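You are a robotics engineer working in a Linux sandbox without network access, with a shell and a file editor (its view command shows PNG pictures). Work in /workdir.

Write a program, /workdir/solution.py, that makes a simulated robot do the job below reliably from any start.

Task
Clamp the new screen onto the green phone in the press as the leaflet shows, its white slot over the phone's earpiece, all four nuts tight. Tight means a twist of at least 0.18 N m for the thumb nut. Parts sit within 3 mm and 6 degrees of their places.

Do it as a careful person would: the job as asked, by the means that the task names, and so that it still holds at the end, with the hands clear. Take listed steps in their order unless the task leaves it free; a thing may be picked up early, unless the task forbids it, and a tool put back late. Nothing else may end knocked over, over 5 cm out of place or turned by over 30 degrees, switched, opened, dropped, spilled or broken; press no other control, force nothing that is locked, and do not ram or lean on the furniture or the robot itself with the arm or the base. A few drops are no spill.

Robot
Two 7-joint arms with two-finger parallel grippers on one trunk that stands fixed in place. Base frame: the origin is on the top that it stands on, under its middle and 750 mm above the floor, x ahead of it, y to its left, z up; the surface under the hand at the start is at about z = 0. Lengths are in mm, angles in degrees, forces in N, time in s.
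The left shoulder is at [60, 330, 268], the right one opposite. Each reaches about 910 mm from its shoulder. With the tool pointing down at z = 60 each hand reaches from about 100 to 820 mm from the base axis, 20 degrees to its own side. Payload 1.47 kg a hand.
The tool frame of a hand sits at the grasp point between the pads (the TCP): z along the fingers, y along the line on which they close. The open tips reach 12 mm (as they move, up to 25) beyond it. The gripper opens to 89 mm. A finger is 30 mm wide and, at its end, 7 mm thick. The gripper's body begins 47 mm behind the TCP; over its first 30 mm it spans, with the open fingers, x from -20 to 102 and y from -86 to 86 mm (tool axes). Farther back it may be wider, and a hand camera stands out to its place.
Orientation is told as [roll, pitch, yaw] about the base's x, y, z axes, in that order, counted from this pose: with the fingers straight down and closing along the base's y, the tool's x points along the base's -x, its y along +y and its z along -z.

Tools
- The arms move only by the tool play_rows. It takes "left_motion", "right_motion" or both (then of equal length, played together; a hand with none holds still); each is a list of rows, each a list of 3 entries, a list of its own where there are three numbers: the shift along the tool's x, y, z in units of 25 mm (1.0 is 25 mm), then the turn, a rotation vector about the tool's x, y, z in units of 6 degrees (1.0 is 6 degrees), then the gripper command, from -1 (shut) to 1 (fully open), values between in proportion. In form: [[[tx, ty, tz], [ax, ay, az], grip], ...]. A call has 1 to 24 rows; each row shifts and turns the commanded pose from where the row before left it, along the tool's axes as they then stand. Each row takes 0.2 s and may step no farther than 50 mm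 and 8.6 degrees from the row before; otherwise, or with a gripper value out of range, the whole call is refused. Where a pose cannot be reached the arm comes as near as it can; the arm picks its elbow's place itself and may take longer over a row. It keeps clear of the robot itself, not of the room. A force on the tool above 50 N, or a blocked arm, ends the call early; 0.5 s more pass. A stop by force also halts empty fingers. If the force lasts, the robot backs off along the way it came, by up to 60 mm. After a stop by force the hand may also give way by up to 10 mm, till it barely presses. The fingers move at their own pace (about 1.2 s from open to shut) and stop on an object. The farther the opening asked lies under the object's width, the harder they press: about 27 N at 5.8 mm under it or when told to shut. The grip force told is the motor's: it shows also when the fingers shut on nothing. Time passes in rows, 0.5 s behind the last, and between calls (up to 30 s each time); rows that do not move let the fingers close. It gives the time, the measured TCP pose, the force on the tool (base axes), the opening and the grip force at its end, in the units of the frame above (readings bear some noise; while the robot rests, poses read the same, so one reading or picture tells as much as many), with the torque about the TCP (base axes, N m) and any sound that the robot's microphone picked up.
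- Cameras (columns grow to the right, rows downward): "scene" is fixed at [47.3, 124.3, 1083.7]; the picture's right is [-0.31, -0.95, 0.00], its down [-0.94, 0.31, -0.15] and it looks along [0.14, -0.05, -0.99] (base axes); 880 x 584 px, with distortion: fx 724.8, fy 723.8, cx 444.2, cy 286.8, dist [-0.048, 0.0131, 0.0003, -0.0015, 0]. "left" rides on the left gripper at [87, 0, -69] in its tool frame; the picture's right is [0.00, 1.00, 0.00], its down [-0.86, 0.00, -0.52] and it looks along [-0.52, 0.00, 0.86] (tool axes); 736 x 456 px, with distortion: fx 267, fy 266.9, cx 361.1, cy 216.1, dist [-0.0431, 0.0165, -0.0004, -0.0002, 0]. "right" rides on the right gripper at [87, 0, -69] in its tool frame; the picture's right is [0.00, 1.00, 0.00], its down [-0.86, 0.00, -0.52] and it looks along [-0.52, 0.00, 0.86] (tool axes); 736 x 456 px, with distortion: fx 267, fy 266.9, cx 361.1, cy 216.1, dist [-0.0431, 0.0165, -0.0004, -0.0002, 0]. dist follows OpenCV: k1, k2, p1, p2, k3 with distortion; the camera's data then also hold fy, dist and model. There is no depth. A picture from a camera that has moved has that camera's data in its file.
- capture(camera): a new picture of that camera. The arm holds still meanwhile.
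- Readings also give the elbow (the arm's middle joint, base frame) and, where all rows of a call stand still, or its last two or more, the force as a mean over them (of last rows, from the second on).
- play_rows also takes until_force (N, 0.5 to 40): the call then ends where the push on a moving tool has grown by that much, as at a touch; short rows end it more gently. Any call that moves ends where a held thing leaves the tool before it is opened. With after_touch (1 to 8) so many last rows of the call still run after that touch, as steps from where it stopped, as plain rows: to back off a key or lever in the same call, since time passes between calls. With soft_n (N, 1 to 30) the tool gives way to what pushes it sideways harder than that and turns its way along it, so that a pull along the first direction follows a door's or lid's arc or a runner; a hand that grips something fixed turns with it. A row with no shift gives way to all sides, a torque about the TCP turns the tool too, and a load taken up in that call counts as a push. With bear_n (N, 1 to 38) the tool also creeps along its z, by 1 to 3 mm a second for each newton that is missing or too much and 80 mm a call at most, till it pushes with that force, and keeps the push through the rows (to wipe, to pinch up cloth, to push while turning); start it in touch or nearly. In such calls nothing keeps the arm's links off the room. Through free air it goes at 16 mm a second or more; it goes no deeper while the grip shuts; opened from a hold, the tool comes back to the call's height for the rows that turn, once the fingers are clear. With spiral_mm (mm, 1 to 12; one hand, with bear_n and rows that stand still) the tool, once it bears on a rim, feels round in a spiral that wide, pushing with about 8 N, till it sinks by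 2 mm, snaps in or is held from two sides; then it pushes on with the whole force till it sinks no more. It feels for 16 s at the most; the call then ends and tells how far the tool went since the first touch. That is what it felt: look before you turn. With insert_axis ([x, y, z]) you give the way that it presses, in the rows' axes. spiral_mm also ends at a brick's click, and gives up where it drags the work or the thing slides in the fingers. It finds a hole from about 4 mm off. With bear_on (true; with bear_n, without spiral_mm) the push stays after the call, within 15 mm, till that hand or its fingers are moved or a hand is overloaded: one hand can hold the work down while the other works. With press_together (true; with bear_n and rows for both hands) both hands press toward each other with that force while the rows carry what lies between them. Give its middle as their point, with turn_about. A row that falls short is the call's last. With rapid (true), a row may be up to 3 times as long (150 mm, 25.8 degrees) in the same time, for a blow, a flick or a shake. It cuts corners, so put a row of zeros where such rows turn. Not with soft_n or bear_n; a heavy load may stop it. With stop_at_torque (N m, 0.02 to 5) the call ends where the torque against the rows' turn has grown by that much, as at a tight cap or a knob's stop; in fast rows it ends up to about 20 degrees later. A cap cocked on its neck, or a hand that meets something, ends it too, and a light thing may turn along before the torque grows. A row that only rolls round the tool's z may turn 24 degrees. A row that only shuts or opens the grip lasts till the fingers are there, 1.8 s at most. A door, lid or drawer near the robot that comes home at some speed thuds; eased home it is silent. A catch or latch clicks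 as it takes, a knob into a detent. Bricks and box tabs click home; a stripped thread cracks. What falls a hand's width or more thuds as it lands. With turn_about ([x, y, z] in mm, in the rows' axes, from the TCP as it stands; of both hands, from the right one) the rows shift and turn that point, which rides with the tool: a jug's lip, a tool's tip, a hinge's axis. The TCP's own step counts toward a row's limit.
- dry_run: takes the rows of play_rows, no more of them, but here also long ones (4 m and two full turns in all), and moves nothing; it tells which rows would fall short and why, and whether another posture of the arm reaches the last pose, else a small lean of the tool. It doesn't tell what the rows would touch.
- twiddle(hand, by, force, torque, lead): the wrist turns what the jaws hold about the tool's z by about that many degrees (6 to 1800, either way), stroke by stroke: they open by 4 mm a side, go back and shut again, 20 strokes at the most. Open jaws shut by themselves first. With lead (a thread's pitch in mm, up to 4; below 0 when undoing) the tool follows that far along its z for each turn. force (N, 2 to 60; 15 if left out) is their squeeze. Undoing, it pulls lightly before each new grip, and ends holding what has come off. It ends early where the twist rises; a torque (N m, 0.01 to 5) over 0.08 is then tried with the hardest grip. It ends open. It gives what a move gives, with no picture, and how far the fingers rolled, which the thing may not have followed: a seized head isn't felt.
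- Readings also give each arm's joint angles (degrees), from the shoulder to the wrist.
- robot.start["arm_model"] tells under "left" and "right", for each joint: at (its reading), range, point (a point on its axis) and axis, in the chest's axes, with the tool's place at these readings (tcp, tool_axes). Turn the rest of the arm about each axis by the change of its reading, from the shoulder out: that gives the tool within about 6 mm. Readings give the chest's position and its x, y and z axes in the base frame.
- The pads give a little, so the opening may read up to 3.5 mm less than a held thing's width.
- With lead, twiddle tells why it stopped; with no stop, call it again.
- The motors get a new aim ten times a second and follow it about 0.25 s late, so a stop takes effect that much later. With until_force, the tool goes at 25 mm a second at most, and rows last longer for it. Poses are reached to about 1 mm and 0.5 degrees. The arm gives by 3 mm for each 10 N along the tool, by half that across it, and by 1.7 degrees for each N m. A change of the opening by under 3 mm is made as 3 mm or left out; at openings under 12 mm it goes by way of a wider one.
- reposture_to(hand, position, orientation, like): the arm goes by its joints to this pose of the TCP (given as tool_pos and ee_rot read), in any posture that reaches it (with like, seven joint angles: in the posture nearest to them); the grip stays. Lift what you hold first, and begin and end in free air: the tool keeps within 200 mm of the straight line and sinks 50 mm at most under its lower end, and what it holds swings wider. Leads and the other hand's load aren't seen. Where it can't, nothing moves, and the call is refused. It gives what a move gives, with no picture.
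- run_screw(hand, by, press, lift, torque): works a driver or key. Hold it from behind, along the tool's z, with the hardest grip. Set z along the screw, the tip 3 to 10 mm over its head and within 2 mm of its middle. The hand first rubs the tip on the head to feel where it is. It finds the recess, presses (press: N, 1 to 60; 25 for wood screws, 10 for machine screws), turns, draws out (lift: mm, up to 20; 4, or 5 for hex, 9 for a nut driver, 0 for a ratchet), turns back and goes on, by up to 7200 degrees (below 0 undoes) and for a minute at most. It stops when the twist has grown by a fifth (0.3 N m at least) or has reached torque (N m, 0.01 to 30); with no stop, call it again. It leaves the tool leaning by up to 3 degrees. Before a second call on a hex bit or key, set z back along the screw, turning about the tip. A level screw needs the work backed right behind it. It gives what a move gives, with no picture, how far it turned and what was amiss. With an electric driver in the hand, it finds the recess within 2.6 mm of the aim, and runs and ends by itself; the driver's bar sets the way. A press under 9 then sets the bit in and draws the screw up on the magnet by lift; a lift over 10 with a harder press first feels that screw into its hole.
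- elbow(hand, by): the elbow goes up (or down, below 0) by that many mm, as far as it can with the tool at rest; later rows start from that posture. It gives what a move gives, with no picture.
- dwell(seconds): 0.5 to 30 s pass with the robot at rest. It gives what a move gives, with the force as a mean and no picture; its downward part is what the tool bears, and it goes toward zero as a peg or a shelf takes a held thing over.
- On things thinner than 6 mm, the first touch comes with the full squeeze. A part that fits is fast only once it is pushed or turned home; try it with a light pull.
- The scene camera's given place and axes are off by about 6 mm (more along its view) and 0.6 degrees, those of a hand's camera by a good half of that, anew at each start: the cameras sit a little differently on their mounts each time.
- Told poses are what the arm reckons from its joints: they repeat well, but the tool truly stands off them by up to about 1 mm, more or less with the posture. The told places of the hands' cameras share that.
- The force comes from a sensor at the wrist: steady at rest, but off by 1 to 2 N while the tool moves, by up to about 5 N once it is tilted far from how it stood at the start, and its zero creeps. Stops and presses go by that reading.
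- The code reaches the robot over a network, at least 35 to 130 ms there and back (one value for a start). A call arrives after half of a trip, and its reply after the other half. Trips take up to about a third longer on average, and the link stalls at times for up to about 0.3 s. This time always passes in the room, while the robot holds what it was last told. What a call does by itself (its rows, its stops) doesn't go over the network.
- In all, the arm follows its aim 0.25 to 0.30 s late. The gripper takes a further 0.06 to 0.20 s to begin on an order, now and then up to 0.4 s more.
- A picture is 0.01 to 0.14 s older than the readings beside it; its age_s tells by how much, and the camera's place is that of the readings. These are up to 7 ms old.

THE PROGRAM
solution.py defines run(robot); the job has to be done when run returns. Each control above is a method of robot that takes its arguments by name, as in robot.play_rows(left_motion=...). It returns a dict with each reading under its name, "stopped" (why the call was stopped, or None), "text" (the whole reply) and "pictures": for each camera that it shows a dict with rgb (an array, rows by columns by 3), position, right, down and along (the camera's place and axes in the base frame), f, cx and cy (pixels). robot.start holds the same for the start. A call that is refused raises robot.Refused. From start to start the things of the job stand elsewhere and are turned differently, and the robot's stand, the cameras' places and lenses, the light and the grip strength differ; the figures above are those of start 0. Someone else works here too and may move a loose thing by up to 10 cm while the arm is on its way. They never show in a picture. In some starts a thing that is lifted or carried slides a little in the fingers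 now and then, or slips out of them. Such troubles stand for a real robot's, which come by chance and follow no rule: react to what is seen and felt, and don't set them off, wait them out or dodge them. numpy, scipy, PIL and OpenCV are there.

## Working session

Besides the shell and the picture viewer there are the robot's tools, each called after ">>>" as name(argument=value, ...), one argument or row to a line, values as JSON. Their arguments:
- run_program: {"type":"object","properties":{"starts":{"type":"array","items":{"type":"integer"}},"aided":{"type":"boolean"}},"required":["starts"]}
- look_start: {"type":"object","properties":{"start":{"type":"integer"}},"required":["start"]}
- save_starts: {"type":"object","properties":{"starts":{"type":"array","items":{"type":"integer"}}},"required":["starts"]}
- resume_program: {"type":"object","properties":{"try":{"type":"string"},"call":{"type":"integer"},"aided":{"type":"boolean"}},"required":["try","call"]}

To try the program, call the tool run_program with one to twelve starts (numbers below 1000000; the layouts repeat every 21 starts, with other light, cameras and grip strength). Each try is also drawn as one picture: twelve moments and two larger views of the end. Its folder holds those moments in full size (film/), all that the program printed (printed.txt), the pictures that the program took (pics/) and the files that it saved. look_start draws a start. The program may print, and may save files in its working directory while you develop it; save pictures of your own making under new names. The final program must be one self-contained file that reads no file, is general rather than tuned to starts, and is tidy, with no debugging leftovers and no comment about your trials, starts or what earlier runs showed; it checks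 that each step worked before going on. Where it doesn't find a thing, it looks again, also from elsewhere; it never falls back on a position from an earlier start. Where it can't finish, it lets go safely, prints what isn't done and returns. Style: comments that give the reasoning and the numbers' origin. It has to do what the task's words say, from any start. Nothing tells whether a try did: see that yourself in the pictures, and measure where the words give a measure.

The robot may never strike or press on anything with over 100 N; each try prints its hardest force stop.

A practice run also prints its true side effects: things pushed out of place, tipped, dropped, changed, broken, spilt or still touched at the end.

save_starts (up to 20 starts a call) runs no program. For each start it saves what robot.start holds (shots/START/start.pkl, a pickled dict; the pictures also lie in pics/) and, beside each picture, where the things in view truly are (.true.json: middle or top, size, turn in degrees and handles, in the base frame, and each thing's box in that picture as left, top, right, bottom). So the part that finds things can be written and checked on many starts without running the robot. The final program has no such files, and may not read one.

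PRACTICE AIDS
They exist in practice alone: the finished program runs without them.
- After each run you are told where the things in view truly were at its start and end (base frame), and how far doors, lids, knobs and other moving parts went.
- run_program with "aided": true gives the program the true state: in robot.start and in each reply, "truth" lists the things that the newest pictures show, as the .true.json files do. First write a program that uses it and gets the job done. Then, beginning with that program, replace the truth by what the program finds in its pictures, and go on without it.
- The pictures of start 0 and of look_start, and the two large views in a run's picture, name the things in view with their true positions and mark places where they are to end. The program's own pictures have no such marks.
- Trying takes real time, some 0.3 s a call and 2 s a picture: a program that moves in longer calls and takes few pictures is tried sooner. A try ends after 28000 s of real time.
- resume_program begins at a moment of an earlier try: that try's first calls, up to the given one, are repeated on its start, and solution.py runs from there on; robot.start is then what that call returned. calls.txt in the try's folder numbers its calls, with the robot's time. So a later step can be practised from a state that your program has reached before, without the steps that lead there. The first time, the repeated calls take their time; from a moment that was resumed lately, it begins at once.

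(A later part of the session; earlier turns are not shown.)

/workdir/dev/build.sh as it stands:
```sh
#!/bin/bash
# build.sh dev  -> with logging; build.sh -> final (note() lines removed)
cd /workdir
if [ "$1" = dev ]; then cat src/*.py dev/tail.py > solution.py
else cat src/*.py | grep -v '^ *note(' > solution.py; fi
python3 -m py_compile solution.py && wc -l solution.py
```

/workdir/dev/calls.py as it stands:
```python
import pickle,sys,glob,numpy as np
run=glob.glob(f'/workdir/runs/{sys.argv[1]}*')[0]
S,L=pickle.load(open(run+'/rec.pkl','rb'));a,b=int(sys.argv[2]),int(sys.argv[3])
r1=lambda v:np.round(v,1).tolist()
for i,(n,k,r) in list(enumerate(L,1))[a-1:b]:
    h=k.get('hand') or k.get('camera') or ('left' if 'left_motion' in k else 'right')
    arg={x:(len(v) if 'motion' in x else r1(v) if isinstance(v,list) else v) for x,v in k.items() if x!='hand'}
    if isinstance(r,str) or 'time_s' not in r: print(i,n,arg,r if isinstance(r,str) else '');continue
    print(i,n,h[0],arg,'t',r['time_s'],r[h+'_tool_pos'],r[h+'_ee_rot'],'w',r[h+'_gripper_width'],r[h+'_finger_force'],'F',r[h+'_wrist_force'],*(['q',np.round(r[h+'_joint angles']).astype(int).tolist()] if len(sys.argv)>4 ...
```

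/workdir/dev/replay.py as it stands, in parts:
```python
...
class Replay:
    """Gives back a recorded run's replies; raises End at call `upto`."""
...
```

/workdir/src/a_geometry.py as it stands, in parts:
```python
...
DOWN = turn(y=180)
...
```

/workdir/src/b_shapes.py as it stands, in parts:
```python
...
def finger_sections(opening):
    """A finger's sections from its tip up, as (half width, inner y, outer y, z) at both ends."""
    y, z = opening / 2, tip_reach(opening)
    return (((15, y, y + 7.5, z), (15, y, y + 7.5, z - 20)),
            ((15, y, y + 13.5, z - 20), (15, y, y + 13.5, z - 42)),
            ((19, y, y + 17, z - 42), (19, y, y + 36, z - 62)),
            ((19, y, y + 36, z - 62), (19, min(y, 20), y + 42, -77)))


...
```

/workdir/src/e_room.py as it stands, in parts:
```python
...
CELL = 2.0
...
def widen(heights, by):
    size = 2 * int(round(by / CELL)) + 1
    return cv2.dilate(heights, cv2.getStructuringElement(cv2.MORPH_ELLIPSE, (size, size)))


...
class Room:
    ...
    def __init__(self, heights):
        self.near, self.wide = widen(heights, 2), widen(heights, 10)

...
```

View /workdir/pics/s.png

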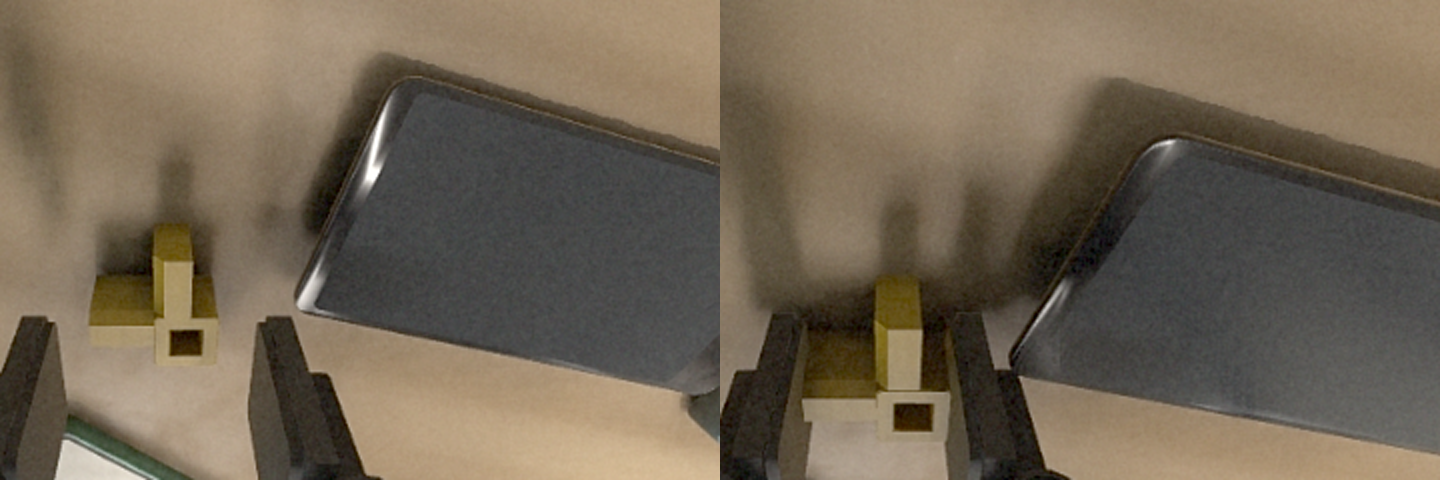

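```bash
cd /workdir; python3 - <<'E'
s=open('src/b_shapes.py').read()
s=s.replace('''    return (((15, y, y + 7.5, z), (15, y, y + 7.5, z - 20)),
            ((15, y, y + 13.5, z - 20), (15, y, y + 13.5, z - 42)),''','''    return (((15, y, y + 7.5, z), (15, y, y + 7.5, z - 7)),
            ((15, y, y + 14, z - 7), (15, y, y + 17, z - 42)),''')
open('src/b_shapes.py','w').write(s)
s=open('src/e_room.py').read()
s=s.replace("widen(heights, 2), widen(heights, 10)","widen(heights, 3), widen(heights, 10)").replace("size = 2 * int(round(by / CELL)) + 1","size = 2 * int(np.ceil(by / CELL)) + 1")
open('src/e_room.py','w').write(s)
E
dev/build.sh dev
```

```text
1689 solution.py
```

>>> run_program(
  starts=[0],
  aided=true,
)

```text
start 0: the program ran to its end; ended at 310 s after 214 calls; force stops 0; side effects: none; picture: runs/021_start0/film.png
truly, at the start (base frame, mm): press base middle [397.0, 226.0, 32.0], turned -5.0 degrees; corner stop middle [88.0, 110.0, 10.0], turned 123.0 degrees; corner stop middle [187.0, 290.0, 10.0], turned -121.0 degrees; corner stop middle [317.0, 479.0, 10.0], turned -166.0 degrees; corner stop middle [203.0, 222.0, 10.0], turned -112.0 degrees; silicone pad middle [440.0, 57.0, 3.0], turned -71.0 degrees; screenless phone middle [202.0, 449.0, 4.0], turned -115.0 degrees; new screen middle [354.0, 380.0, 13.0], turned -90.0 degrees; press plate middle [504.0, 427.0, 5.0], turned 178.0 degrees; clamp bar middle [287.0, 52.0, 6.0], turned 159.0 degrees; clamp bar middle [160.0, -99.0, 6.0], turned 131.0 degrees; thick washer middle [242.0, -97.0, 12.0], turned -90.0 degrees; thick washer middle [292.0, -97.0, 12.0], turned -90.0 degrees; thick washer middle [342.0, -97.0, 12.0], turned -90.0 degrees; thick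 washer middle [392.0, -97.0, 12.0], turned -90.0 degrees; thumb nut middle [451.0, -81.0, 8.0], turned 16.0 degrees
truly, at the end (base frame, mm): press base middle [397.0, 226.0, 32.0], turned -5.0 degrees; corner stop middle [327.0, 198.0, 24.0], turned 175.0 degrees; corner stop middle [467.0, 253.0, 24.0], turned -5.0 degrees; corner stop middle [461.0, 188.0, 24.0], turned -95.0 degrees; corner stop middle [332.0, 263.0, 24.0], turned 86.0 degrees; silicone pad middle [398.0, 227.0, 17.0], turned -4.0 degrees; screenless phone middle [396.0, 225.0, 24.0], turned 176.0 degrees; new screen middle [396.0, 225.0, 27.0], turned 176.0 degrees; press plate middle [504.0, 427.0, 5.0], turned 178.0 degrees; clamp bar middle [287.0, 52.0, 6.0], turned 159.0 degrees; clamp bar middle [160.0, -99.0, 6.0], turned 131.0 degrees; thick washer middle [242.0, -97.0, 12.0], turned -90.0 degrees; thick washer middle [292.0, -97.0, 12.0], turned -90.0 degrees; thick washer middle [342.0, -97.0, 12.0], turned -90.0 degrees; thick washer middle [392.0, -97.0, 12.0], turned -90.0 degrees; thumb nut middle [451.0, -81.0, 8.0], turned 16.0 degrees
```

```bash
cd /workdir; cat runs/021_start0/notes.txt | grep -v '^    \|STOP play_rows . (.* it sank\| follow \| miss ' | sed 's/stopped in row.*//; s/ 0\.00 0\.00 0\.00//' | cut -c1-130 | head -170
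```

```text
23 FOUND press(396,225,0) nut(451,-82,0) pad(439,56,0) screen(354,379,12) nut(205,39,0) nut(187,-212,0) washer(291,-97 19
23 PLAN stop right [76 111 0.00] 0 1.6 [87 15.9 -0.01 134 0.00 30 144]
39 held [0.28 0.24 -0.33 0.38 0.17 -0.17] 0.89
39 press [-0.79 0.37 -0.14 0.00 0.00 -0.12] -0.14 0.82
41 held [0.22 0.20 -0.26 0.34 0.18 -0.08] 0.93
41 press [0.09 0.32 0.30 0.00 0.00 -0.03] 0.16 0.75
43 down [0.32 -0.22 -0.40 -0.05 0.09 -0.20] [0.10 0.00 2.1] None
46 placed [-0.07 -0.58 -0.09 -0.27 -0.09 -0.21] 0.94
46 PLAN stop right [206 210 0.00] 3 1.6 [75 34 0.03 105 -0.03 41 97]
60 held [0.09 -0.05 -0.01 -0.44 -0.34 0.17] 0.86
60 press [-0.82 -1.2 -0.15 0.00 0.00 0.22] 0.01 0.78
62 held [0.09 -0.01 -0.03 -0.41 -0.29 0.29] 0.77
62 press [0.26 -0.35 -0.11 0.00 0.00 -0.00] -0.11 0.77
64 down [0.23 -0.39 10.6 -0.06 0.07 0.12] [0.10 0.10 0.20] 
65 spiral [0.01 -0.80 -0.20 -0.06 -0.03 0.22] [-0.20 -0.65 4.5] 
68 placed [-0.30 -0.33 -0.16 -0.37 -0.11 -0.05] 0.86
68 PLAN stop left [310 468 0.00] 1 3.5 [-27 -6.5 -2.3 165 -0.69 22 76]
86 held [-0.10 -0.18 0.13 -0.07 0.04 0.27] 0.83
86 press [0.24 0.22 0.02 0.00 0.00 -0.15] -0.08 0.63
88 held [-0.17 -0.17 0.23 0.04 0.10 0.44] 0.87
88 press [-0.37 -0.05 0.09 0.00 0.00 0.03] 0.00 0.64
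90 down [0.30 0.08 10.9 0.15 0.07 0.15] [-0.40 0.30 0.00] 
91 spiral [0.19 -0.20 -0.35 -0.05 0.17 -0.35] [-1.0 0.51 5.1] 
94 placed [0.02 -0.24 -0.32 0.11 -0.12 -0.46] 0.99
94 PLAN stop left [190 279 0.00] None 4.4 [27 -11.0 -2.9 167 -5.4 54 -3.3]
107 held [0.81 0.19 -0.46 0.53 -0.76 -0.02] 0.94
108 down [-1.1 -0.68 0.11 0.02 0.20 0.02] [0.60 -0.20 0.20] 
111 placed [-0.94 0.71 -0.36 -0.16 0.27 -0.55] 0.95
111 PLAN stop right [262 132 0.00] 2 1.9 [68 26 -1.0 119 0.75 36 38]
129 held [0.25 0.09 -0.11 0.49 0.16 -0.12] 0.78
129 press [0.22 0.09 -0.13 0.00 0.00 0.09] -0.12 0.68
131 held [0.21 0.04 -0.14 0.40 0.33 -0.05] 0.85
131 press [-0.10 -0.33 0.02 0.00 0.00 -0.01] -0.11 0.67
133 down [-0.15 0.19 -0.36 0.19 0.12 -0.07] [0.40 0.20 1.0] None
136 placed [-0.16 -0.23 -0.28 -0.12 0.06 0.08] 0.98
136 PLAN pad right [439 56 0.00] 0 0.52 [46 31 0.01 112 -0.01 38 116]
148 held [-0.05 -0.14 0.47 0.08 0.34 0.03] 0.47
148 press [0.38 1.2 0.26 0.00 0.00 -0.00] 0.16 0.86
150 held [-0.12 0.03 0.30 -0.05 0.54 -0.05] 0.53
150 press [0.33 0.02 -0.19 0.00 0.00 0.04] -0.03 0.71
152 down [0.19 -0.61 0.10 -0.04 -0.21 0.30] [0.50 0.80 0.30] 
155 placed [-0.77 -1.5 -0.79 -0.03 0.33 0.33] 0.83
155 PLAN phone left [202 449 0.00] 0 4.5 [5.3 -55 -76 178 -75 55 68]
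171 held [-0.74 0.03 0.31 0.10 0.16 0.04] 0.82
171 press [1.3 0.17 0.23 0.00 0.00 -0.09] 0.20 0.79
173 held [-0.20 0.04 0.33 0.08 -0.08 -0.03] 0.78
173 press [-0.00 0.21 0.35 0.00 0.00 0.02] 0.55 0.74
175 down [-0.25 -0.04 0.01 0.08 -0.03 -0.20] [-0.10 0.30 0.10] 
178 placed [-0.51 -0.01 -0.85 -0.18 0.04 0.15] 0.90
178 PLAN screen left [354 379 12.0] 0 0.76 [-7.7 -6.6 -2.0 164 -0.59 23 81]
188 STOP play_rows 19 (left hand): the held thing left the tool; the commanded pose is now the measured one
188 SETBACK the left hand did not get where it should (
214 FOUND nut(451,-82,0) nut(187,-212,0) nut(205,39,0) washer(291,-97,10) bar(160,-100,0) washer(341,-97,10) washer(241 11
214 NO PLAN screen
cpu 25
```

```bash
cd /workdir; cat > dev/sum.sh <<'E'
#!/bin/bash
# sum.sh RUN : setbacks and last lines of each try of that run
for d in /workdir/runs/$1_start*; do echo "== $(basename $d) $(tail -1 $d/calls.txt) $(tail -1 $d/notes.txt)"
awk '/ PLAN /{p=$1" "$3" "$4} /SETBACK|REFUSED|NO PLAN|LAY DOWN|SOUND|Error|left the tool|DONE|SLID|RESCUE/{print "  ["p"] "substr($0,1,120)}' $d/notes.txt; done
E
chmod +x dev/sum.sh
```

```text
(no output)
```

>>> run_program(
  starts=[2,3,6,16],
  aided=true,
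)

```text
start 2: the program ran to its end; ended at 374 s after 233 calls; force stops 0; side effects: none; picture: runs/022_start2/film.png
truly, at the start (base frame, mm): press base middle [361.0, 297.0, 32.0], turned -99.0 degrees; corner stop middle [460.0, 73.0, 10.0], turned 16.0 degrees; corner stop middle [162.0, 297.0, 10.0], turned -167.0 degrees; corner stop middle [126.0, -75.0, 10.0], turned 42.0 degrees; corner stop middle [225.0, 346.0, 10.0], turned 98.0 degrees; silicone pad middle [556.0, -25.0, 3.0], turned 74.0 degrees; screenless phone middle [224.0, 536.0, 4.0], turned -131.0 degrees; new screen middle [354.0, 480.0, 13.0], turned -90.0 degrees; press plate middle [477.0, 603.0, 5.0], turned 44.0 degrees; clamp bar middle [284.0, 97.0, 6.0], turned -9.0 degrees; clamp bar middle [130.0, 79.0, 6.0], turned -40.0 degrees; thick washer middle [242.0, 3.0, 12.0], turned -90.0 degrees; thick washer middle [292.0, 3.0, 12.0], turned -90.0 degrees; thick washer middle [342.0, 3.0, 12.0], turned -90.0 degrees; thick washer middle [392.0, 3.0, 12.0], turned -90.0 degrees; thumb nut middle [235.0, -173.0, 8.0], turned 39.0 degrees
truly, at the end (base frame, mm): press base middle [360.0, 296.0, 32.0], turned -98.0 degrees; corner stop middle [383.0, 225.0, 24.0], turned -99.0 degrees; corner stop middle [162.0, 297.0, 10.0], turned -167.0 degrees; corner stop middle [319.0, 234.0, 24.0], turned 172.0 degrees; corner stop middle [338.0, 368.0, 24.0], turned 81.0 degrees; silicone pad middle [556.0, -25.0, 3.0], turned 74.0 degrees; screenless phone middle [224.0, 536.0, 4.0], turned -131.0 degrees; new screen middle [354.0, 480.0, 13.0], turned -90.0 degrees; press plate middle [477.0, 603.0, 5.0], turned 44.0 degrees; clamp bar middle [284.0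, 97.0, 6.0], turned -9.0 degrees; clamp bar middle [130.0, 79.0, 6.0], turned -40.0 degrees; thick washer middle [242.0, 3.0, 12.0], turned -90.0 degrees; thick washer middle [292.0, 3.0, 12.0], turned -90.0 degrees; thick washer middle [342.0, 3.0, 12.0], turned -90.0 degrees; thick washer middle [392.0, 3.0, 12.0], turned -90.0 degrees; thumb nut middle [235.0, -173.0, 8.0], turned 39.0 degrees

start 3: the program ran to its end; ended at 1142 s after 503 calls; force stops 0; side effects: none; picture: runs/022_start3/film.png
truly, at the start (base frame, mm): press base middle [325.0, 378.0, 32.0], turned -88.0 degrees; corner stop middle [468.0, 283.0, 10.0], turned 124.0 degrees; corner stop middle [281.0, 208.0, 10.0], turned 112.0 degrees; corner stop middle [188.0, 478.0, 10.0], turned -119.0 degrees; corner stop middle [194.0, 294.0, 10.0], turned -168.0 degrees; silicone pad middle [466.0, 172.0, 3.0], turned -89.0 degrees; new screen middle [354.0, 580.0, 13.0], turned -90.0 degrees; press plate middle [488.0, 666.0, 5.0], turned 55.0 degrees; clamp bar middle [130.0, 189.0, 6.0], turned 36.0 degrees; clamp bar middle [342.0, -13.0, 6.0], turned -91.0 degrees; thick washer middle [242.0, 103.0, 12.0], turned -90.0 degrees; thick washer middle [292.0, 103.0, 12.0], turned -90.0 degrees; thick washer middle [342.0, 103.0, 12.0], turned -90.0 degrees; thick washer middle [392.0, 103.0, 12.0], turned -90.0 degrees; thumb nut middle [110.0, 76.0, 8.0], turned -106.0 degrees; thumb nut middle [471.0, 71.0, 8.0], turned -32.0 degrees
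truly, at the end (base frame, mm): press base middle [325.0, 378.0, 32.0], turned -87.0 degrees; corner stop middle [360.0, 312.0, 24.0], turned -88.0 degrees; corner stop middle [295.0, 310.0, 25.0], turned -176.0 degrees; corner stop middle [354.0, 447.0, 24.0], turned 2.0 degrees; corner stop middle [289.0, 444.0, 24.0], turned 91.0 degrees; silicone pad middle [325.0, 379.0, 17.0], turned -87.0 degrees; screenless phone middle [323.0, 378.0, 24.0], turned 93.0 degrees; new screen middle [323.0, 378.0, 30.0], turned 93.0 degrees; press plate middle [326.0, 380.0, 36.0], turned 92.0 degrees; clamp bar middle [323.0, 418.0, 47.0], turned 92.0 degrees; clamp bar middle [326.0, 338.0, 47.0], turned -86.0 degrees; thick washer middle [279.0, 336.0, 61.0], turned 160.0 degrees; thick washer middle [275.0, 417.0, 62.0], turned -149.0 degrees; thick washer middle [372.0, 421.0, 49.0], turned -24.0 degrees; thick washer middle [374.0, 341.0, 50.0], turned -57.0 degrees; thumb nut middle [270.0, 385.0, 22.0], turned -104.0 degrees

start 6: the program ran to its end; ended at 281 s after 193 calls; force stops 0; side effects: none; picture: runs/022_start6/film.png
truly, at the start (base frame, mm): press base middle [318.0, 65.0, 32.0], turned 77.0 degrees; corner stop middle [181.0, -242.0, 10.0], turned -141.0 degrees; corner stop middle [112.0, -156.0, 10.0], turned 151.0 degrees; corner stop middle [100.0, -2.0, 10.0], turned 146.0 degrees; corner stop middle [190.0, 66.0, 10.0], turned 38.0 degrees; silicone pad middle [464.0, -100.0, 3.0], turned -91.0 degrees; screenless phone middle [273.0, 271.0, 4.0], turned -92.0 degrees; new screen middle [354.0, 280.0, 13.0], turned -90.0 degrees; press plate middle [415.0, 422.0, 5.0], turned -3.0 degrees; clamp bar middle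 [346.0, -86.0, 6.0], turned -95.0 degrees; clamp bar middle [327.0, -143.0, 6.0], turned -97.0 degrees; thick washer middle [242.0, -197.0, 12.0], turned -90.0 degrees; thick washer middle [292.0, -197.0, 12.0], turned -90.0 degrees; thick washer middle [342.0, -197.0, 12.0], turned -90.0 degrees; thick washer middle [392.0, -197.0, 12.0], turned -90.0 degrees; thumb nut middle [213.0, -107.0, 8.0], turned 81.0 degrees
truly, at the end (base frame, mm): press base middle [318.0, 65.0, 32.0], turned 77.0 degrees; corner stop middle [272.0, 6.0, 24.0], turned 167.0 degrees; corner stop middle [335.0, -8.0, 24.0], turned -103.0 degrees; corner stop middle [89.0, -4.0, 10.0], turned 143.0 degrees; corner stop middle [301.0, 138.0, 24.0], turned 77.0 degrees; silicone pad middle [464.0, -100.0, 3.0], turned -91.0 degrees; screenless phone middle [273.0, 271.0, 4.0], turned -92.0 degrees; new screen middle [354.0, 280.0, 13.0], turned -90.0 degrees; press plate middle [415.0, 422.0, 5.0], turned -3.0 degrees; clamp bar middle [346.0, -86.0, 6.0], turned -95.0 degrees; clamp bar middle [327.0, -143.0, 6.0], turned -97.0 degrees; thick washer middle [242.0, -197.0, 12.0], turned -90.0 degrees; thick washer middle [292.0, -197.0, 12.0], turned -90.0 degrees; thick washer middle [342.0, -197.0, 12.0], turned -90.0 degrees; thick washer middle [392.0, -197.0, 12.0], turned -90.0 degrees; thumb nut middle [213.0, -107.0, 8.0], turned 81.0 degrees

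start 16: the program ran to its end; ended at 387 s after 240 calls; force stops 1, the hardest at 50 N; side effects: none; picture: runs/022_start16/film.png
truly, at the start (base frame, mm): press base middle [397.0, 264.0, 32.0], turned -100.0 degrees; corner stop middle [101.0, 85.0, 10.0], turned 142.0 degrees; corner stop middle [325.0, -70.0, 10.0], turned -10.0 degrees; corner stop middle [281.0, 311.0, 10.0], turned 113.0 degrees; corner stop middle [150.0, 259.0, 10.0], turned 79.0 degrees; silicone pad middle [467.0, 70.0, 3.0], turned -90.0 degrees; screenless phone middle [155.0, 507.0, 4.0], turned -172.0 degrees; new screen middle [354.0, 480.0, 13.0], turned -90.0 degrees; press plate middle [490.0, 574.0, 5.0], turned 44.0 degrees; clamp bar middle [287.0, 109.0, 6.0], turned -86.0 degrees; clamp bar middle [293.0, 54.0, 6.0], turned 96.0 degrees; thick washer middle [242.0, 3.0, 12.0], turned -90.0 degrees; thick washer middle [302.0, 4.0, 12.0], turned -89.0 degrees; thick washer middle [342.0, 3.0, 12.0], turned -90.0 degrees; thick washer middle [392.0, 3.0, 12.0], turned -90.0 degrees; thumb nut middle [545.0, -42.0, 8.0], turned -28.0 degrees
truly, at the end (base frame, mm): press base middle [397.0, 264.0, 32.0], turned -100.0 degrees; corner stop middle [441.0, 325.0, 24.0], turned -9.0 degrees; corner stop middle [418.0, 192.0, 24.0], turned -102.0 degrees; corner stop middle [354.0, 203.0, 24.0], turned 171.0 degrees; corner stop middle [377.0, 336.0, 24.0], turned 81.0 degrees; silicone pad middle [398.0, 264.0, 17.0], turned 80.0 degrees; screenless phone middle [398.0, 264.0, 24.0], turned 80.0 degrees; new screen middle [354.0, 480.0, 13.0], turned -90.0 degrees; press plate middle [490.0, 574.0, 5.0], turned 44.0 degrees; clamp bar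 middle [287.0, 109.0, 6.0], turned -86.0 degrees; clamp bar middle [293.0, 54.0, 6.0], turned 96.0 degrees; thick washer middle [242.0, 3.0, 12.0], turned -90.0 degrees; thick washer middle [302.0, 4.0, 12.0], turned -89.0 degrees; thick washer middle [342.0, 3.0, 12.0], turned -90.0 degrees; thick washer middle [392.0, 3.0, 12.0], turned -90.0 degrees; thumb nut middle [545.0, -42.0, 8.0], turned -28.0 degrees
```

```bash
cd /workdir; dev/sum.sh 022
```

```text
== 022_start16 239 386.6 s capture cpu 32
  [130 pad left] 147 SETBACK the pad does not go down into its place
  [130 pad left] 148 LAY DOWN [422 68 0.00]
  [194 phone left] 200 REFUSED reposture_to it found no way there; nothing moved
  [194 phone left] 216 SETBACK the phone does not go down into its place
  [240 PLAN phone] 240 NO PLAN phone
== 022_start2 230 373.5 s reposture_to cpu 44
  [44 stop left] 51 SETBACK the stop is not where it was
  [73 stop right] 93 SETBACK the right hand did not get where it should (None)
  [117 stop left] 129 SETBACK the left hand did not get where it should (None)
  [117 stop left] 130 LAY DOWN [422 434 0.00]
  [179 stop left] 185 SETBACK the left arm could not carry the stop that way
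  [185 stop left] 190 SETBACK the left arm could not carry the stop that way
  [190 stop left] 195 SETBACK the left arm could not carry the stop that way
  [195 stop left] 200 SETBACK the left arm could not carry the stop that way
  [200 stop left] 205 SETBACK the left arm could not carry the stop that way
  [205 stop left] 210 SETBACK the left arm could not carry the stop that way
  [210 stop left] 215 SETBACK the left arm could not carry the stop that way
  [215 stop left] 220 REFUSED reposture_to it found no way there; nothing moved
  [215 stop left] 220 SETBACK there is no free way for the left hand
  [220 stop left] 221 REFUSED reposture_to it found no way there; nothing moved
  [220 stop left] 222 REFUSED reposture_to it found no way there; nothing moved
  [220 stop left] 222 SETBACK there is no free way for the left hand
  [222 stop left] 227 SETBACK the left arm could not carry the stop that way
  [227 stop left] 232 SETBACK the left arm could not carry the stop that way
== 022_start3 502 1141.5 s reposture_to cpu 39
  [68 stop left] 74 REFUSED reposture_to it found no way there; nothing moved
  [176 screen left] 195 SETBACK the left hand did not get where it should (None)
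  [242 bar right] 244 SETBACK there is no free way for the right hand
  [282 bar right] 283 SETBACK there is no free way for the right hand
== 022_start6 193 280.6 s capture cpu 33
  [43 stop left] 44 SETBACK there is no free way for the left hand
  [44 stop left] 44 SETBACK there is no free way for the left hand
  [89 stop right] 97 SETBACK the right hand did not get where it should (stopped in row 4 (right hand): the force on the tool changed by a
  [158 stop left] 170 STOP play_rows 4 (left hand): the held thing left the tool; the commanded pose is now the measured one
  [158 stop left] 170 SETBACK the left hand did not get where it should (stopped in row 4 (left hand): the held thing left the tool; the c
  [193 PLAN stop] 193 NO PLAN stop
```

```bash
cd /workdir; for d in runs/021_start0 runs/022_*; do echo $d $(stat -c %y $d/solution.py $d/pics/000_left.png $d/notes.txt $d/film.png | cut -c12-19); done; cat > dev/nt.sh <<'E'
#!/bin/bash
# nt.sh RUN from to : notes in that range of calls
awk -v a=$2 -v b=$3 '$1>=a && $1<=b' /workdir/runs/$1/notes.txt | grep -v '^    \|STOP play_rows . (.* it sank' | sed 's/stopped in row.*//; s/ 0\.00 0\.00 0\.00//' | cut -c1-140
E
chmod +x dev/nt.sh; dev/nt.sh 022_start3 150 510 | grep -v 'follow\|press\|miss'
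```

```text
runs/021_start0 00:50:26 00:00:00 00:55:05 00:00:00
runs/022_start16 00:57:34 00:00:00 01:04:25 00:00:00
runs/022_start2 00:57:35 00:00:00 01:03:27 00:00:00
runs/022_start3 00:57:35 00:00:00 01:29:28 00:00:00
runs/022_start6 00:57:35 00:00:00 01:02:04 00:00:00
150 held [0.04 0.44 0.53 0.29 -0.48 0.11] 0.67
152 down [-0.09 -0.20 -0.81 -0.03 -0.03 0.10] [0.10 0.20 0.20] None
155 placed [0.62 -0.52 -0.78 -0.06 -0.31 0.25] 0.78
155 PLAN phone left [183 594 0.00] 0 1.6 [-65 -5.1 0.41 165 0.11 19.8 7.6]
168 held [0.03 0.08 -0.28 0.13 0.38 0.00] 0.81
170 held [0.01 0.07 -0.24 0.16 0.33 0.02] 0.82
172 down [-0.21 -0.15 8.3 0.01 -0.19 -0.05] [0.40 0.00 -0.80] 
173 spiral [-1.3 -0.56 -1.0 0.21 1.0 0.35] [-0.81 -1.1 4.0] 
176 placed [-0.02 -0.09 -0.37 0.01 0.22 0.30] 0.82
176 PLAN screen left [355 580 12.0] 0 1.5 [-40 7.5 -0.19 146 0.06 26 50]
188 held [0.03 -0.01 -0.96 -0.09 -0.21 -0.12] 0.82
190 held [0.26 -0.03 -1.0 -0.15 -0.23 -0.15] 0.86
192 down [0.86 0.46 3.9 -0.21 -0.23 -0.15] [0.10 0.20 1.0] 
193 spiral [-0.23 2.1 2.3 -1.3 0.57 -0.34] [-0.04 0.71 7.8] None
195 SETBACK the left hand did not get where it should (None)
222 FOUND nut(110,76,0) bar(343,-13,0) plate(489,666,0) nut(117,18,0) nut(472,71,0) nut(532,46,0) bar(130,189,0) washer 11
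222 PLAN plate left [489 666 0.00] 0 1.9 [-38 31 -0.02 111 0.02 38 17.1]
235 held [-0.01 -0.01 -0.44 -0.31 -0.22 -0.09] 0.70
237 held [-0.04 -0.11 -0.32 -0.35 -0.32 -0.06] 0.65
239 down [0.26 -0.66 1.5 0.04 0.11 0.17] [0.60 -0.30 -1.8] 
242 placed [-0.41 -1.2 0.55 0.19 0.10 -0.22] 0.80
242 PLAN bar right [130 189 0.00] 1 3.8 [82 26 -0.01 118 0.00 36 135]
244 SETBACK there is no free way for the right hand
244 PLAN bar right [343 -13.3 0.00] None 2.8 [42 20 0.41 126 14.2 46 33]
258 held [0.19 0.12 -0.14 0.21 -0.10 -0.07] 0.92
259 down [-0.19 -0.03 -0.04 -0.14 -0.00 0.18] [0.60 -1.2 0.50] None
262 placed [0.28 0.06 -0.23 -0.05 0.24 0.18] 0.82
262 PLAN bar right [332 222 0.00] 1 1.6 [65 42 -1.5 91 1.3 47 34]
274 held [-0.05 0.14 -0.39 -0.04 -0.14 -0.03] 0.73
276 held [-0.06 0.17 -0.36 0.03 -0.07 -0.03] 0.74
278 down [-0.09 -0.38 1.5 -0.01 -0.06 0.28] [0.40 -1.0 1.1] 
279 spiral [-1.2 -1.0 0.31 0.89 0.04 -0.31] [0.28 -1.1 6.7] 
282 placed [0.22 -1.4 0.74 0.30 1.2 0.02] 0.82
282 PLAN bar right [130 189 0.00] None 2.1 [82 26 -0.01 118 0.00 36 135]
283 SETBACK there is no free way for the right hand
283 PLAN bar right [130 189 0.00] None 2.2 [76 23 3.9 126 25 22 111]
297 held [0.06 -0.16 -0.27 -0.16 -0.03 -0.01] 0.95
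298 down [0.58 -0.07 0.39 -0.11 0.00 -0.03] [0.40 -1.1 1.0] None
301 placed [0.16 -0.34 0.18 0.01 -0.44 0.05] 0.87
301 PLAN bar left [326 242 0.00] 0 1.8 [17.1 -8.7 1.4 167 0.58 21 24]
317 held [0.14 -0.06 -0.31 -0.06 0.16 -0.03] 0.89
319 held [0.17 -0.05 -0.29 -0.02 0.12 -0.04] 0.86
321 down [-0.57 -0.03 1.3 -0.04 0.08 0.10] [0.50 0.00 0.50] 
324 placed [-0.47 0.20 0.43 -0.08 -0.92 0.12] 0.72
324 PLAN washer left [392 103 10.0] 2 0.54 [34 9.4 -0.01 143 0.01 28 -146]
337 held [0.25 0.24 -0.07 0.24 -0.68 -0.00] 0.65
339 held [-0.44 0.54 -0.13 0.45 0.36 0.00] 0.68
341 down [0.54 0.03 2.7 -0.29 -0.09 0.34] [0.90 0.00 -0.20] None
344 placed [-0.48 0.02 -0.54 0.10 0.06 0.02] 0.81
344 PLAN washer left [342 103 10.0] 3 0.68 [38 3.5 0.63 151 -0.09 25 39]
357 held [0.04 -0.10 0.29 -0.35 0.07 -0.00] 0.72
359 held [0.04 -0.13 0.28 -0.42 0.09 -0.00] 0.74
361 down [-0.23 -0.25 2.2 0.02 0.03 -0.10] [0.30 0.40 -0.10] None
364 placed [0.46 0.28 -0.33 0.04 0.01 -0.02] 0.81
364 PLAN washer right [242 103 10.0] 1 0.99 [66 18.9 1.2 129 -0.71 32 68]
379 held [0.18 0.23 0.17 0.06 -0.09 0.00] 0.67
381 held [-0.39 0.22 0.17 0.00 0.84 -0.00] 0.72
383 down [0.24 0.53 11.6 -0.11 0.00 0.30] [-0.20 -0.50 0.00] 
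384 spiral [-0.13 0.68 2.0 0.19 -0.30 -0.20] [-1.6 -1.4 3.9] 
387 placed [-0.38 0.14 0.43 -0.04 0.04 0.01] 0.81
387 PLAN washer left [292 103 10.0] 0 2.3 [45 -2.4 -0.58 159 -0.06 24 -136]
403 held [-0.14 0.02 0.31 -0.09 0.44 0.00] 0.76
405 held [-0.02 0.01 0.32 -0.17 0.18 0.00] 0.81
407 down [1.2 -0.32 12.9 0.18 -0.34 0.14] [0.20 0.60 0.30] 
408 spiral [2.8 -0.40 2.1 -0.52 0.06 0.23] [-0.47 1.6 5.2] 
411 placed [1.1 -0.35 0.70 0.07 0.05 0.04] 0.47
411 PLAN nut left [472 71 0.00] 2 0.62 [32 22 0.02 125 -0.02 33 92]
424 held [0.39 -0.14 -0.21 -0.14 -0.20 0.00] 0.86
426 held [0.13 -0.17 -0.15 -0.16 0.17 -0.00] 0.93
428 down [-0.07 -0.91 6.0 -0.16 -0.13 -0.16] [1.9 -0.40 -2.2] 
429 twiddle 1080 1.7 None
430 twiddle 1010 -3.7 None
431 STOP twiddle the twist at the wrist rose to the torque asked for
431 twiddle 362 -5.1 the twist at the wrist rose to the torque asked for
433 placed [0.16 0.59 -0.25 -0.30 0.13 0.04] 0.91
433 PLAN nut left [532 46 0.00] 3 0.87 [29 31 2.6 109 -2.1 39 63]
445 held [0.32 -0.07 -0.09 -0.27 -0.13 -0.00] 0.86
447 held [0.27 -0.07 -0.08 -0.19 -0.10 -0.00] 0.88
449 down [-0.16 -0.67 7.0 0.06 -0.03 -0.12] [0.20 -0.20 0.70] 
450 twiddle 1080 2.3 None
451 twiddle 1000 -2.2 None
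452 STOP twiddle the twist at the wrist rose to the torque asked for
452 twiddle 608 -5.7 the twist at the wrist rose to the torque asked for
454 placed [0.36 0.14 -0.98 -0.35 -0.39 0.00] 0.91
454 PLAN nut right [110 76 0.00] 1 1.2 [83 11.1 -0.01 142 -0.01 27 23]
471 held [0.11 -0.07 -0.12 -0.07 0.08 -0.00] 0.93
473 held [0.15 -0.07 -0.13 -0.05 0.02 -0.00] 0.93
475 down [0.51 0.66 9.2 -0.00 0.00 0.04] [0.00 -0.40 -0.10] 
476 STOP twiddle the grip shut on nothing
476 twiddle 510 4.9 the grip shut on nothing
478 placed [0.18 -0.34 0.22 0.20 0.02 -0.01] 0.30
478 PLAN nut left [117 18.1 0.00] 0 2.5 [81 -2.6 -1.6 160 -0.19 22 80]
495 held [-0.12 0.03 0.02 0.28 0.43 -0.00] 0.98
497 held [-0.14 -0.04 -0.02 0.30 0.46 -0.00] 0.98
499 down [-0.81 0.03 10.3 0.14 0.01 0.11] [0.00 -0.40 0.00] 
500 STOP twiddle the grip shut on nothing
500 twiddle 850 11.3 the grip shut on nothing
502 placed [0.26 0.20 0.21 -0.13 0.05 0.01] 0.30
```

```bash
cd /workdir; for a in "022_start16 128 150" "022_start16 210 218" "022_start2 73 130" "022_start6 89 97" "022_start6 158 171"; do echo "-- $a"; dev/nt.sh $a | grep -v 'press\|FOUND'; done; python3 dev/calls.py 022_start3 191 196 | cut -c1-220; python3 dev/calls.py 022_start16 144 149 | cut -c1-220;  python3 dev/calls.py 022_start16 213 218 | cut -c1-220; python3 dev/calls.py 022_start2 90 93 | cut -c1-220;python3 dev/calls.py 022_start2 126 130 q| cut -c1-220
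```

```text
-- 022_start16 128 150
130 placed [-0.38 0.60 0.26 -0.04 -0.05 0.99] 0.89
130 PLAN pad left [469 69 0.00] 0 0.52 [33 23 0.00 125 -0.00 32 122]
134 follow [-1.3 0.51 -0.03] 0.84
137 follow [-0.17 0.09 0.01] 0.59
140 follow [0.07 0.34 0.15] 0.41
142 held [0.83 -0.33 0.82 1.3 0.15 -0.19] 0.50
144 held [0.84 -1.1 1.0 -0.35 0.38 -0.21] 0.59
144 miss [0.10 0.58 24 0.26 -0.01 -0.10]
145 miss [0.01 0.19 21 -0.14 -0.20 -0.10]
146 down [-0.05 -0.63 18.7 -0.14 -0.20 -0.10] [-0.60 0.40 -0.10] 
147 spiral [-2.5 -0.44 1.5 0.36 0.00 2.0] [-0.29 -0.45 6.9] None
147 SETBACK the pad does not go down into its place
148 LAY DOWN [422 68 0.00]
-- 022_start16 210 218
211 held [-0.48 0.29 0.23 -0.32 -1.2 -0.10] 0.35
213 held [-0.52 0.17 0.88 -0.01 -1.7 -0.11] 0.35
213 miss [-0.27 0.20 17.0 0.02 -0.02 0.40]
214 miss [-0.73 0.12 14.3 0.02 -0.12 -0.10]
215 down [-0.50 -0.00 13.1 -0.08 -0.42 0.10] [-0.10 -0.30 -0.90] 
216 STOP play_rows 2 (left hand): the force on the tool passed its limit at 50 N (the readings are from after the stop); the comm
216 spiral [-1.4 -0.42 9.0 -0.28 0.08 0.70] [-2.7 -0.76 4.8] 
216 SETBACK the phone does not go down into its place
-- 022_start2 73 130
73 PLAN stop right [188 -21 0.00] 1 1.7 [68 -1.2 -0.40 159 -0.02 23 109]
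77 follow [0.39 0.03 0.01] 0.81
80 follow [-0.11 0.20 -0.32] 0.82
83 follow [-0.51 0.34 0.39] 0.77
86 held [0.13 -0.00 -0.13 -0.00 0.12 0.11] 0.83
88 held [0.01 -0.06 -0.10 -0.07 0.16 0.22] 0.79
88 miss [-1.5 0.48 18.7 0.02 0.43 -0.01]
89 miss [-0.81 0.92 14.5 -0.19 -0.07 -0.11]
90 down [0.27 0.39 10.2 -0.19 -0.07 -0.01] [0.00 -0.30 0.00] 
91 spiral [0.25 1.3 -0.41 -0.09 -0.07 0.09] [0.11 -0.84 7.1] None
93 SETBACK the right hand did not get where it should (None)
117 PLAN stop left [215 353 0.00] 0 5.6 [-57 -4.2 47 161 -172 -22 -100]
122 follow [-1.6 -0.26 -0.30] 0.78
125 follow [-0.00 -0.17 0.14] 0.80
128 follow [0.03 -0.11 -0.26] 0.79
129 SETBACK the left hand did not get where it should (None)
130 LAY DOWN [422 434 0.00]
-- 022_start6 89 97
89 placed [-0.13 0.10 0.31 0.05 0.08 -0.62] 0.45
89 PLAN stop right [248 -66 0.00] 1 2.7 [56 -0.90 -0.47 158 -0.02 23 -133]
93 follow [3.6 1.2 -0.18] 0.31
96 follow [0.12 1.0 -0.08] 0.33
97 SETBACK the right hand did not get where it should (
-- 022_start6 158 171
158 placed [-0.13 0.25 0.12 -0.04 0.13 -0.05] 0.95
158 PLAN stop left [91 -4.2 0.00] None 6.1 [73 27 -7.2 122 27 74 -165]
163 follow [0.20 -0.63 -0.57] 0.92
166 follow [-0.10 -0.10 0.08] 0.82
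169 follow [0.16 -0.36 -0.02] 0.78
170 STOP play_rows 4 (left hand): the held thing left the tool; the commanded pose is now the measured one
170 SETBACK the left hand did not get where it should (
191 play_rows l {'left_motion': 1} t 266.6 [325.6, 379.5, 54.0] [0.4, -0.1, 92.4] w 60.8 19.5 F [0.5, 0.1, -0.1] 
192 play_rows l {'left_motion': 3, 'until_force': 5} t 268.1 [324.4, 379.4, 49.4] [0.0, -0.5, 92.4] w 60.8 19.3 F [0.1, 0.2, 1.0] stopped in row 3 (left hand): the force on the tool changed by as much
193 play_rows l {'left_motion': 2, 'bear_n': 8, 'spiral_mm': 3} t 285.3 [322.4, 378.5, 47.8] [-1.1, 0.3, 92.2] w 60.8 19.2 F [1.2, 2.9, 6.2] 
194 play_rows l {'left_motion': 1} t 287.2 [322.3, 378.5, 48.2] [-1.1, 0.3, 92.2] w 70.8 0.0 F [0.3, 0.1, 0.3] 
195 play_rows l {'left_motion': 3} t 288.4 [319.9, 377.1, 106.6] [-0.8, 0.3, 91.8] w 70.8 0.1 F [0.5, 0.2, 0.0] 
196 play_rows l {'left_motion': 1} t 289.3 [320.7, 377.9, 109.5] [-0.7, 0.3, 91.8] w 70.8 0.1 F [0.3, -0.3, 0.1] 
144 capture {'camera': 'left'} 
145 play_rows l {'left_motion': 1} t 219.3 [398.5, 263.3, 57.5] [0.3, 0.2, -100.2] w 59.7 25.1 F [0.2, 0.0, -0.6] 
146 play_rows l {'left_motion': 8, 'until_force': 5} t 220.6 [399.3, 263.1, 55.7] [0.3, 0.2, -100.2] w 59.7 25.8 F [-0.6, 0.4, -0.1] stopped in row 3 (left hand): the force on the tool changed by as much
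147 play_rows l {'left_motion': 2, 'bear_n': 8, 'spiral_mm': 3} t 238.8 [398.9, 260.8, 38.5] [-0.2, 0.0, -98.1] w 59.7 25.9 F [-0.4, 2.1, 3.8] 
148 play_rows l {'left_motion': 2} t 239.8 [399.5, 259.8, 94.2] [-0.2, 0.0, -97.6] w 59.7 25.7 F [0.4, 0.0, -0.1] 
149 play_rows l {'left_motion': 24} t 245.6 [409.9, 73.7, 49.2] [0.0, -0.5, 147.3] w 59.7 25.2 F [-0.2, 0.1, 0.1] 
213 capture {'camera': 'left'} 
214 play_rows l {'left_motion': 1} t 342.6 [397.9, 263.1, 56.1] [-0.1, 0.2, -100.4] w 64.0 26.8 F [-0.2, -1.2, 0.1] 
215 play_rows l {'left_motion': 6, 'until_force': 5} t 343.7 [398.0, 263.2, 54.9] [0.0, 0.5, -100.2] w 64.0 27.4 F [-0.1, -0.3, -0.9] stopped in row 3 (left hand): the force on the tool changed by as much
216 play_rows l {'left_motion': 2, 'bear_n': 8, 'spiral_mm': 3} t 345.5 [398.2, 262.4, 50.8] [0.2, 0.0, -99.6] w 54.3 1.9 F [-1.1, 0.6, 4.9] stopped in row 2 (left hand): the force on the tool passed its limit a
217 play_rows l {'left_motion': 1} t 347.2 [398.5, 262.4, 51.1] [0.1, -0.1, -99.6] w 73.7 0.1 F [0.1, -0.2, 0.3] 
218 play_rows l {'left_motion': 2} t 348.2 [397.4, 262.6, 107.4] [0.2, 0.0, -99.6] w 73.7 0.1 F [0.0, -0.3, 0.2] 
90 play_rows r {'right_motion': 6, 'until_force': 5} t 157.2 [317.5, 230.2, 53.8] [0.3, 0.1, -98.7] w 31.9 27.1 F [0.0, -0.3, 0.0] stopped in row 4 (right hand): the force on the tool changed by as muc
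91 play_rows r {'right_motion': 2, 'bear_n': 8, 'spiral_mm': 3} t 175.0 [317.4, 229.4, 43.2] [0.3, 0.0, -98.6] w 31.9 27.4 F [0.2, 4.1, 4.6] 
92 play_rows r {'right_motion': 1} t 176.7 [317.4, 229.4, 43.1] [0.3, -0.1, -98.6] w 42.0 0.0 F [0.0, -0.1, 0.2] 
93 play_rows r {'right_motion': 3} t 177.9 [316.8, 225.4, 105.7] [0.1, -0.3, -98.6] w 42.0 0.0 F [0.0, -0.3, 0.2] 
126 play_rows l {'left_motion': 3, 'until_force': 6} t 233.5 [225.3, 348.7, 28.1] [0.0, 0.0, -81.7] w 44.1 0.0 F [0.1, 0.4, 0.1] q [-63, -4, 53, 160, -172, -22, -100] 
127 play_rows l {'left_motion': 1} t 235.5 [225.1, 348.8, 28.1] [0.0, 0.0, -81.6] w 31.9 27.2 F [0.1, -0.1, 0.5] q [-63, -4, 53, 160, -172, -22, -100] 
128 capture {'camera': 'left'} 
129 play_rows l {'left_motion': 10} t 237.6 [253.4, 419.7, 56.6] [0.1, -0.2, -87.2] w 31.9 27.2 F [0.1, 0.0, -0.2] q [-102, -2, 76, 150, -176, -30, -117] 
130 play_rows l {'left_motion': 2} t 238.7 [252.9, 419.0, 101.1] [0.2, -0.2, -87.6] w 31.9 27.5 F [0.3, 0.1, -0.1] q [-91, -17, 56, 150, -159, -41, -140] 
```

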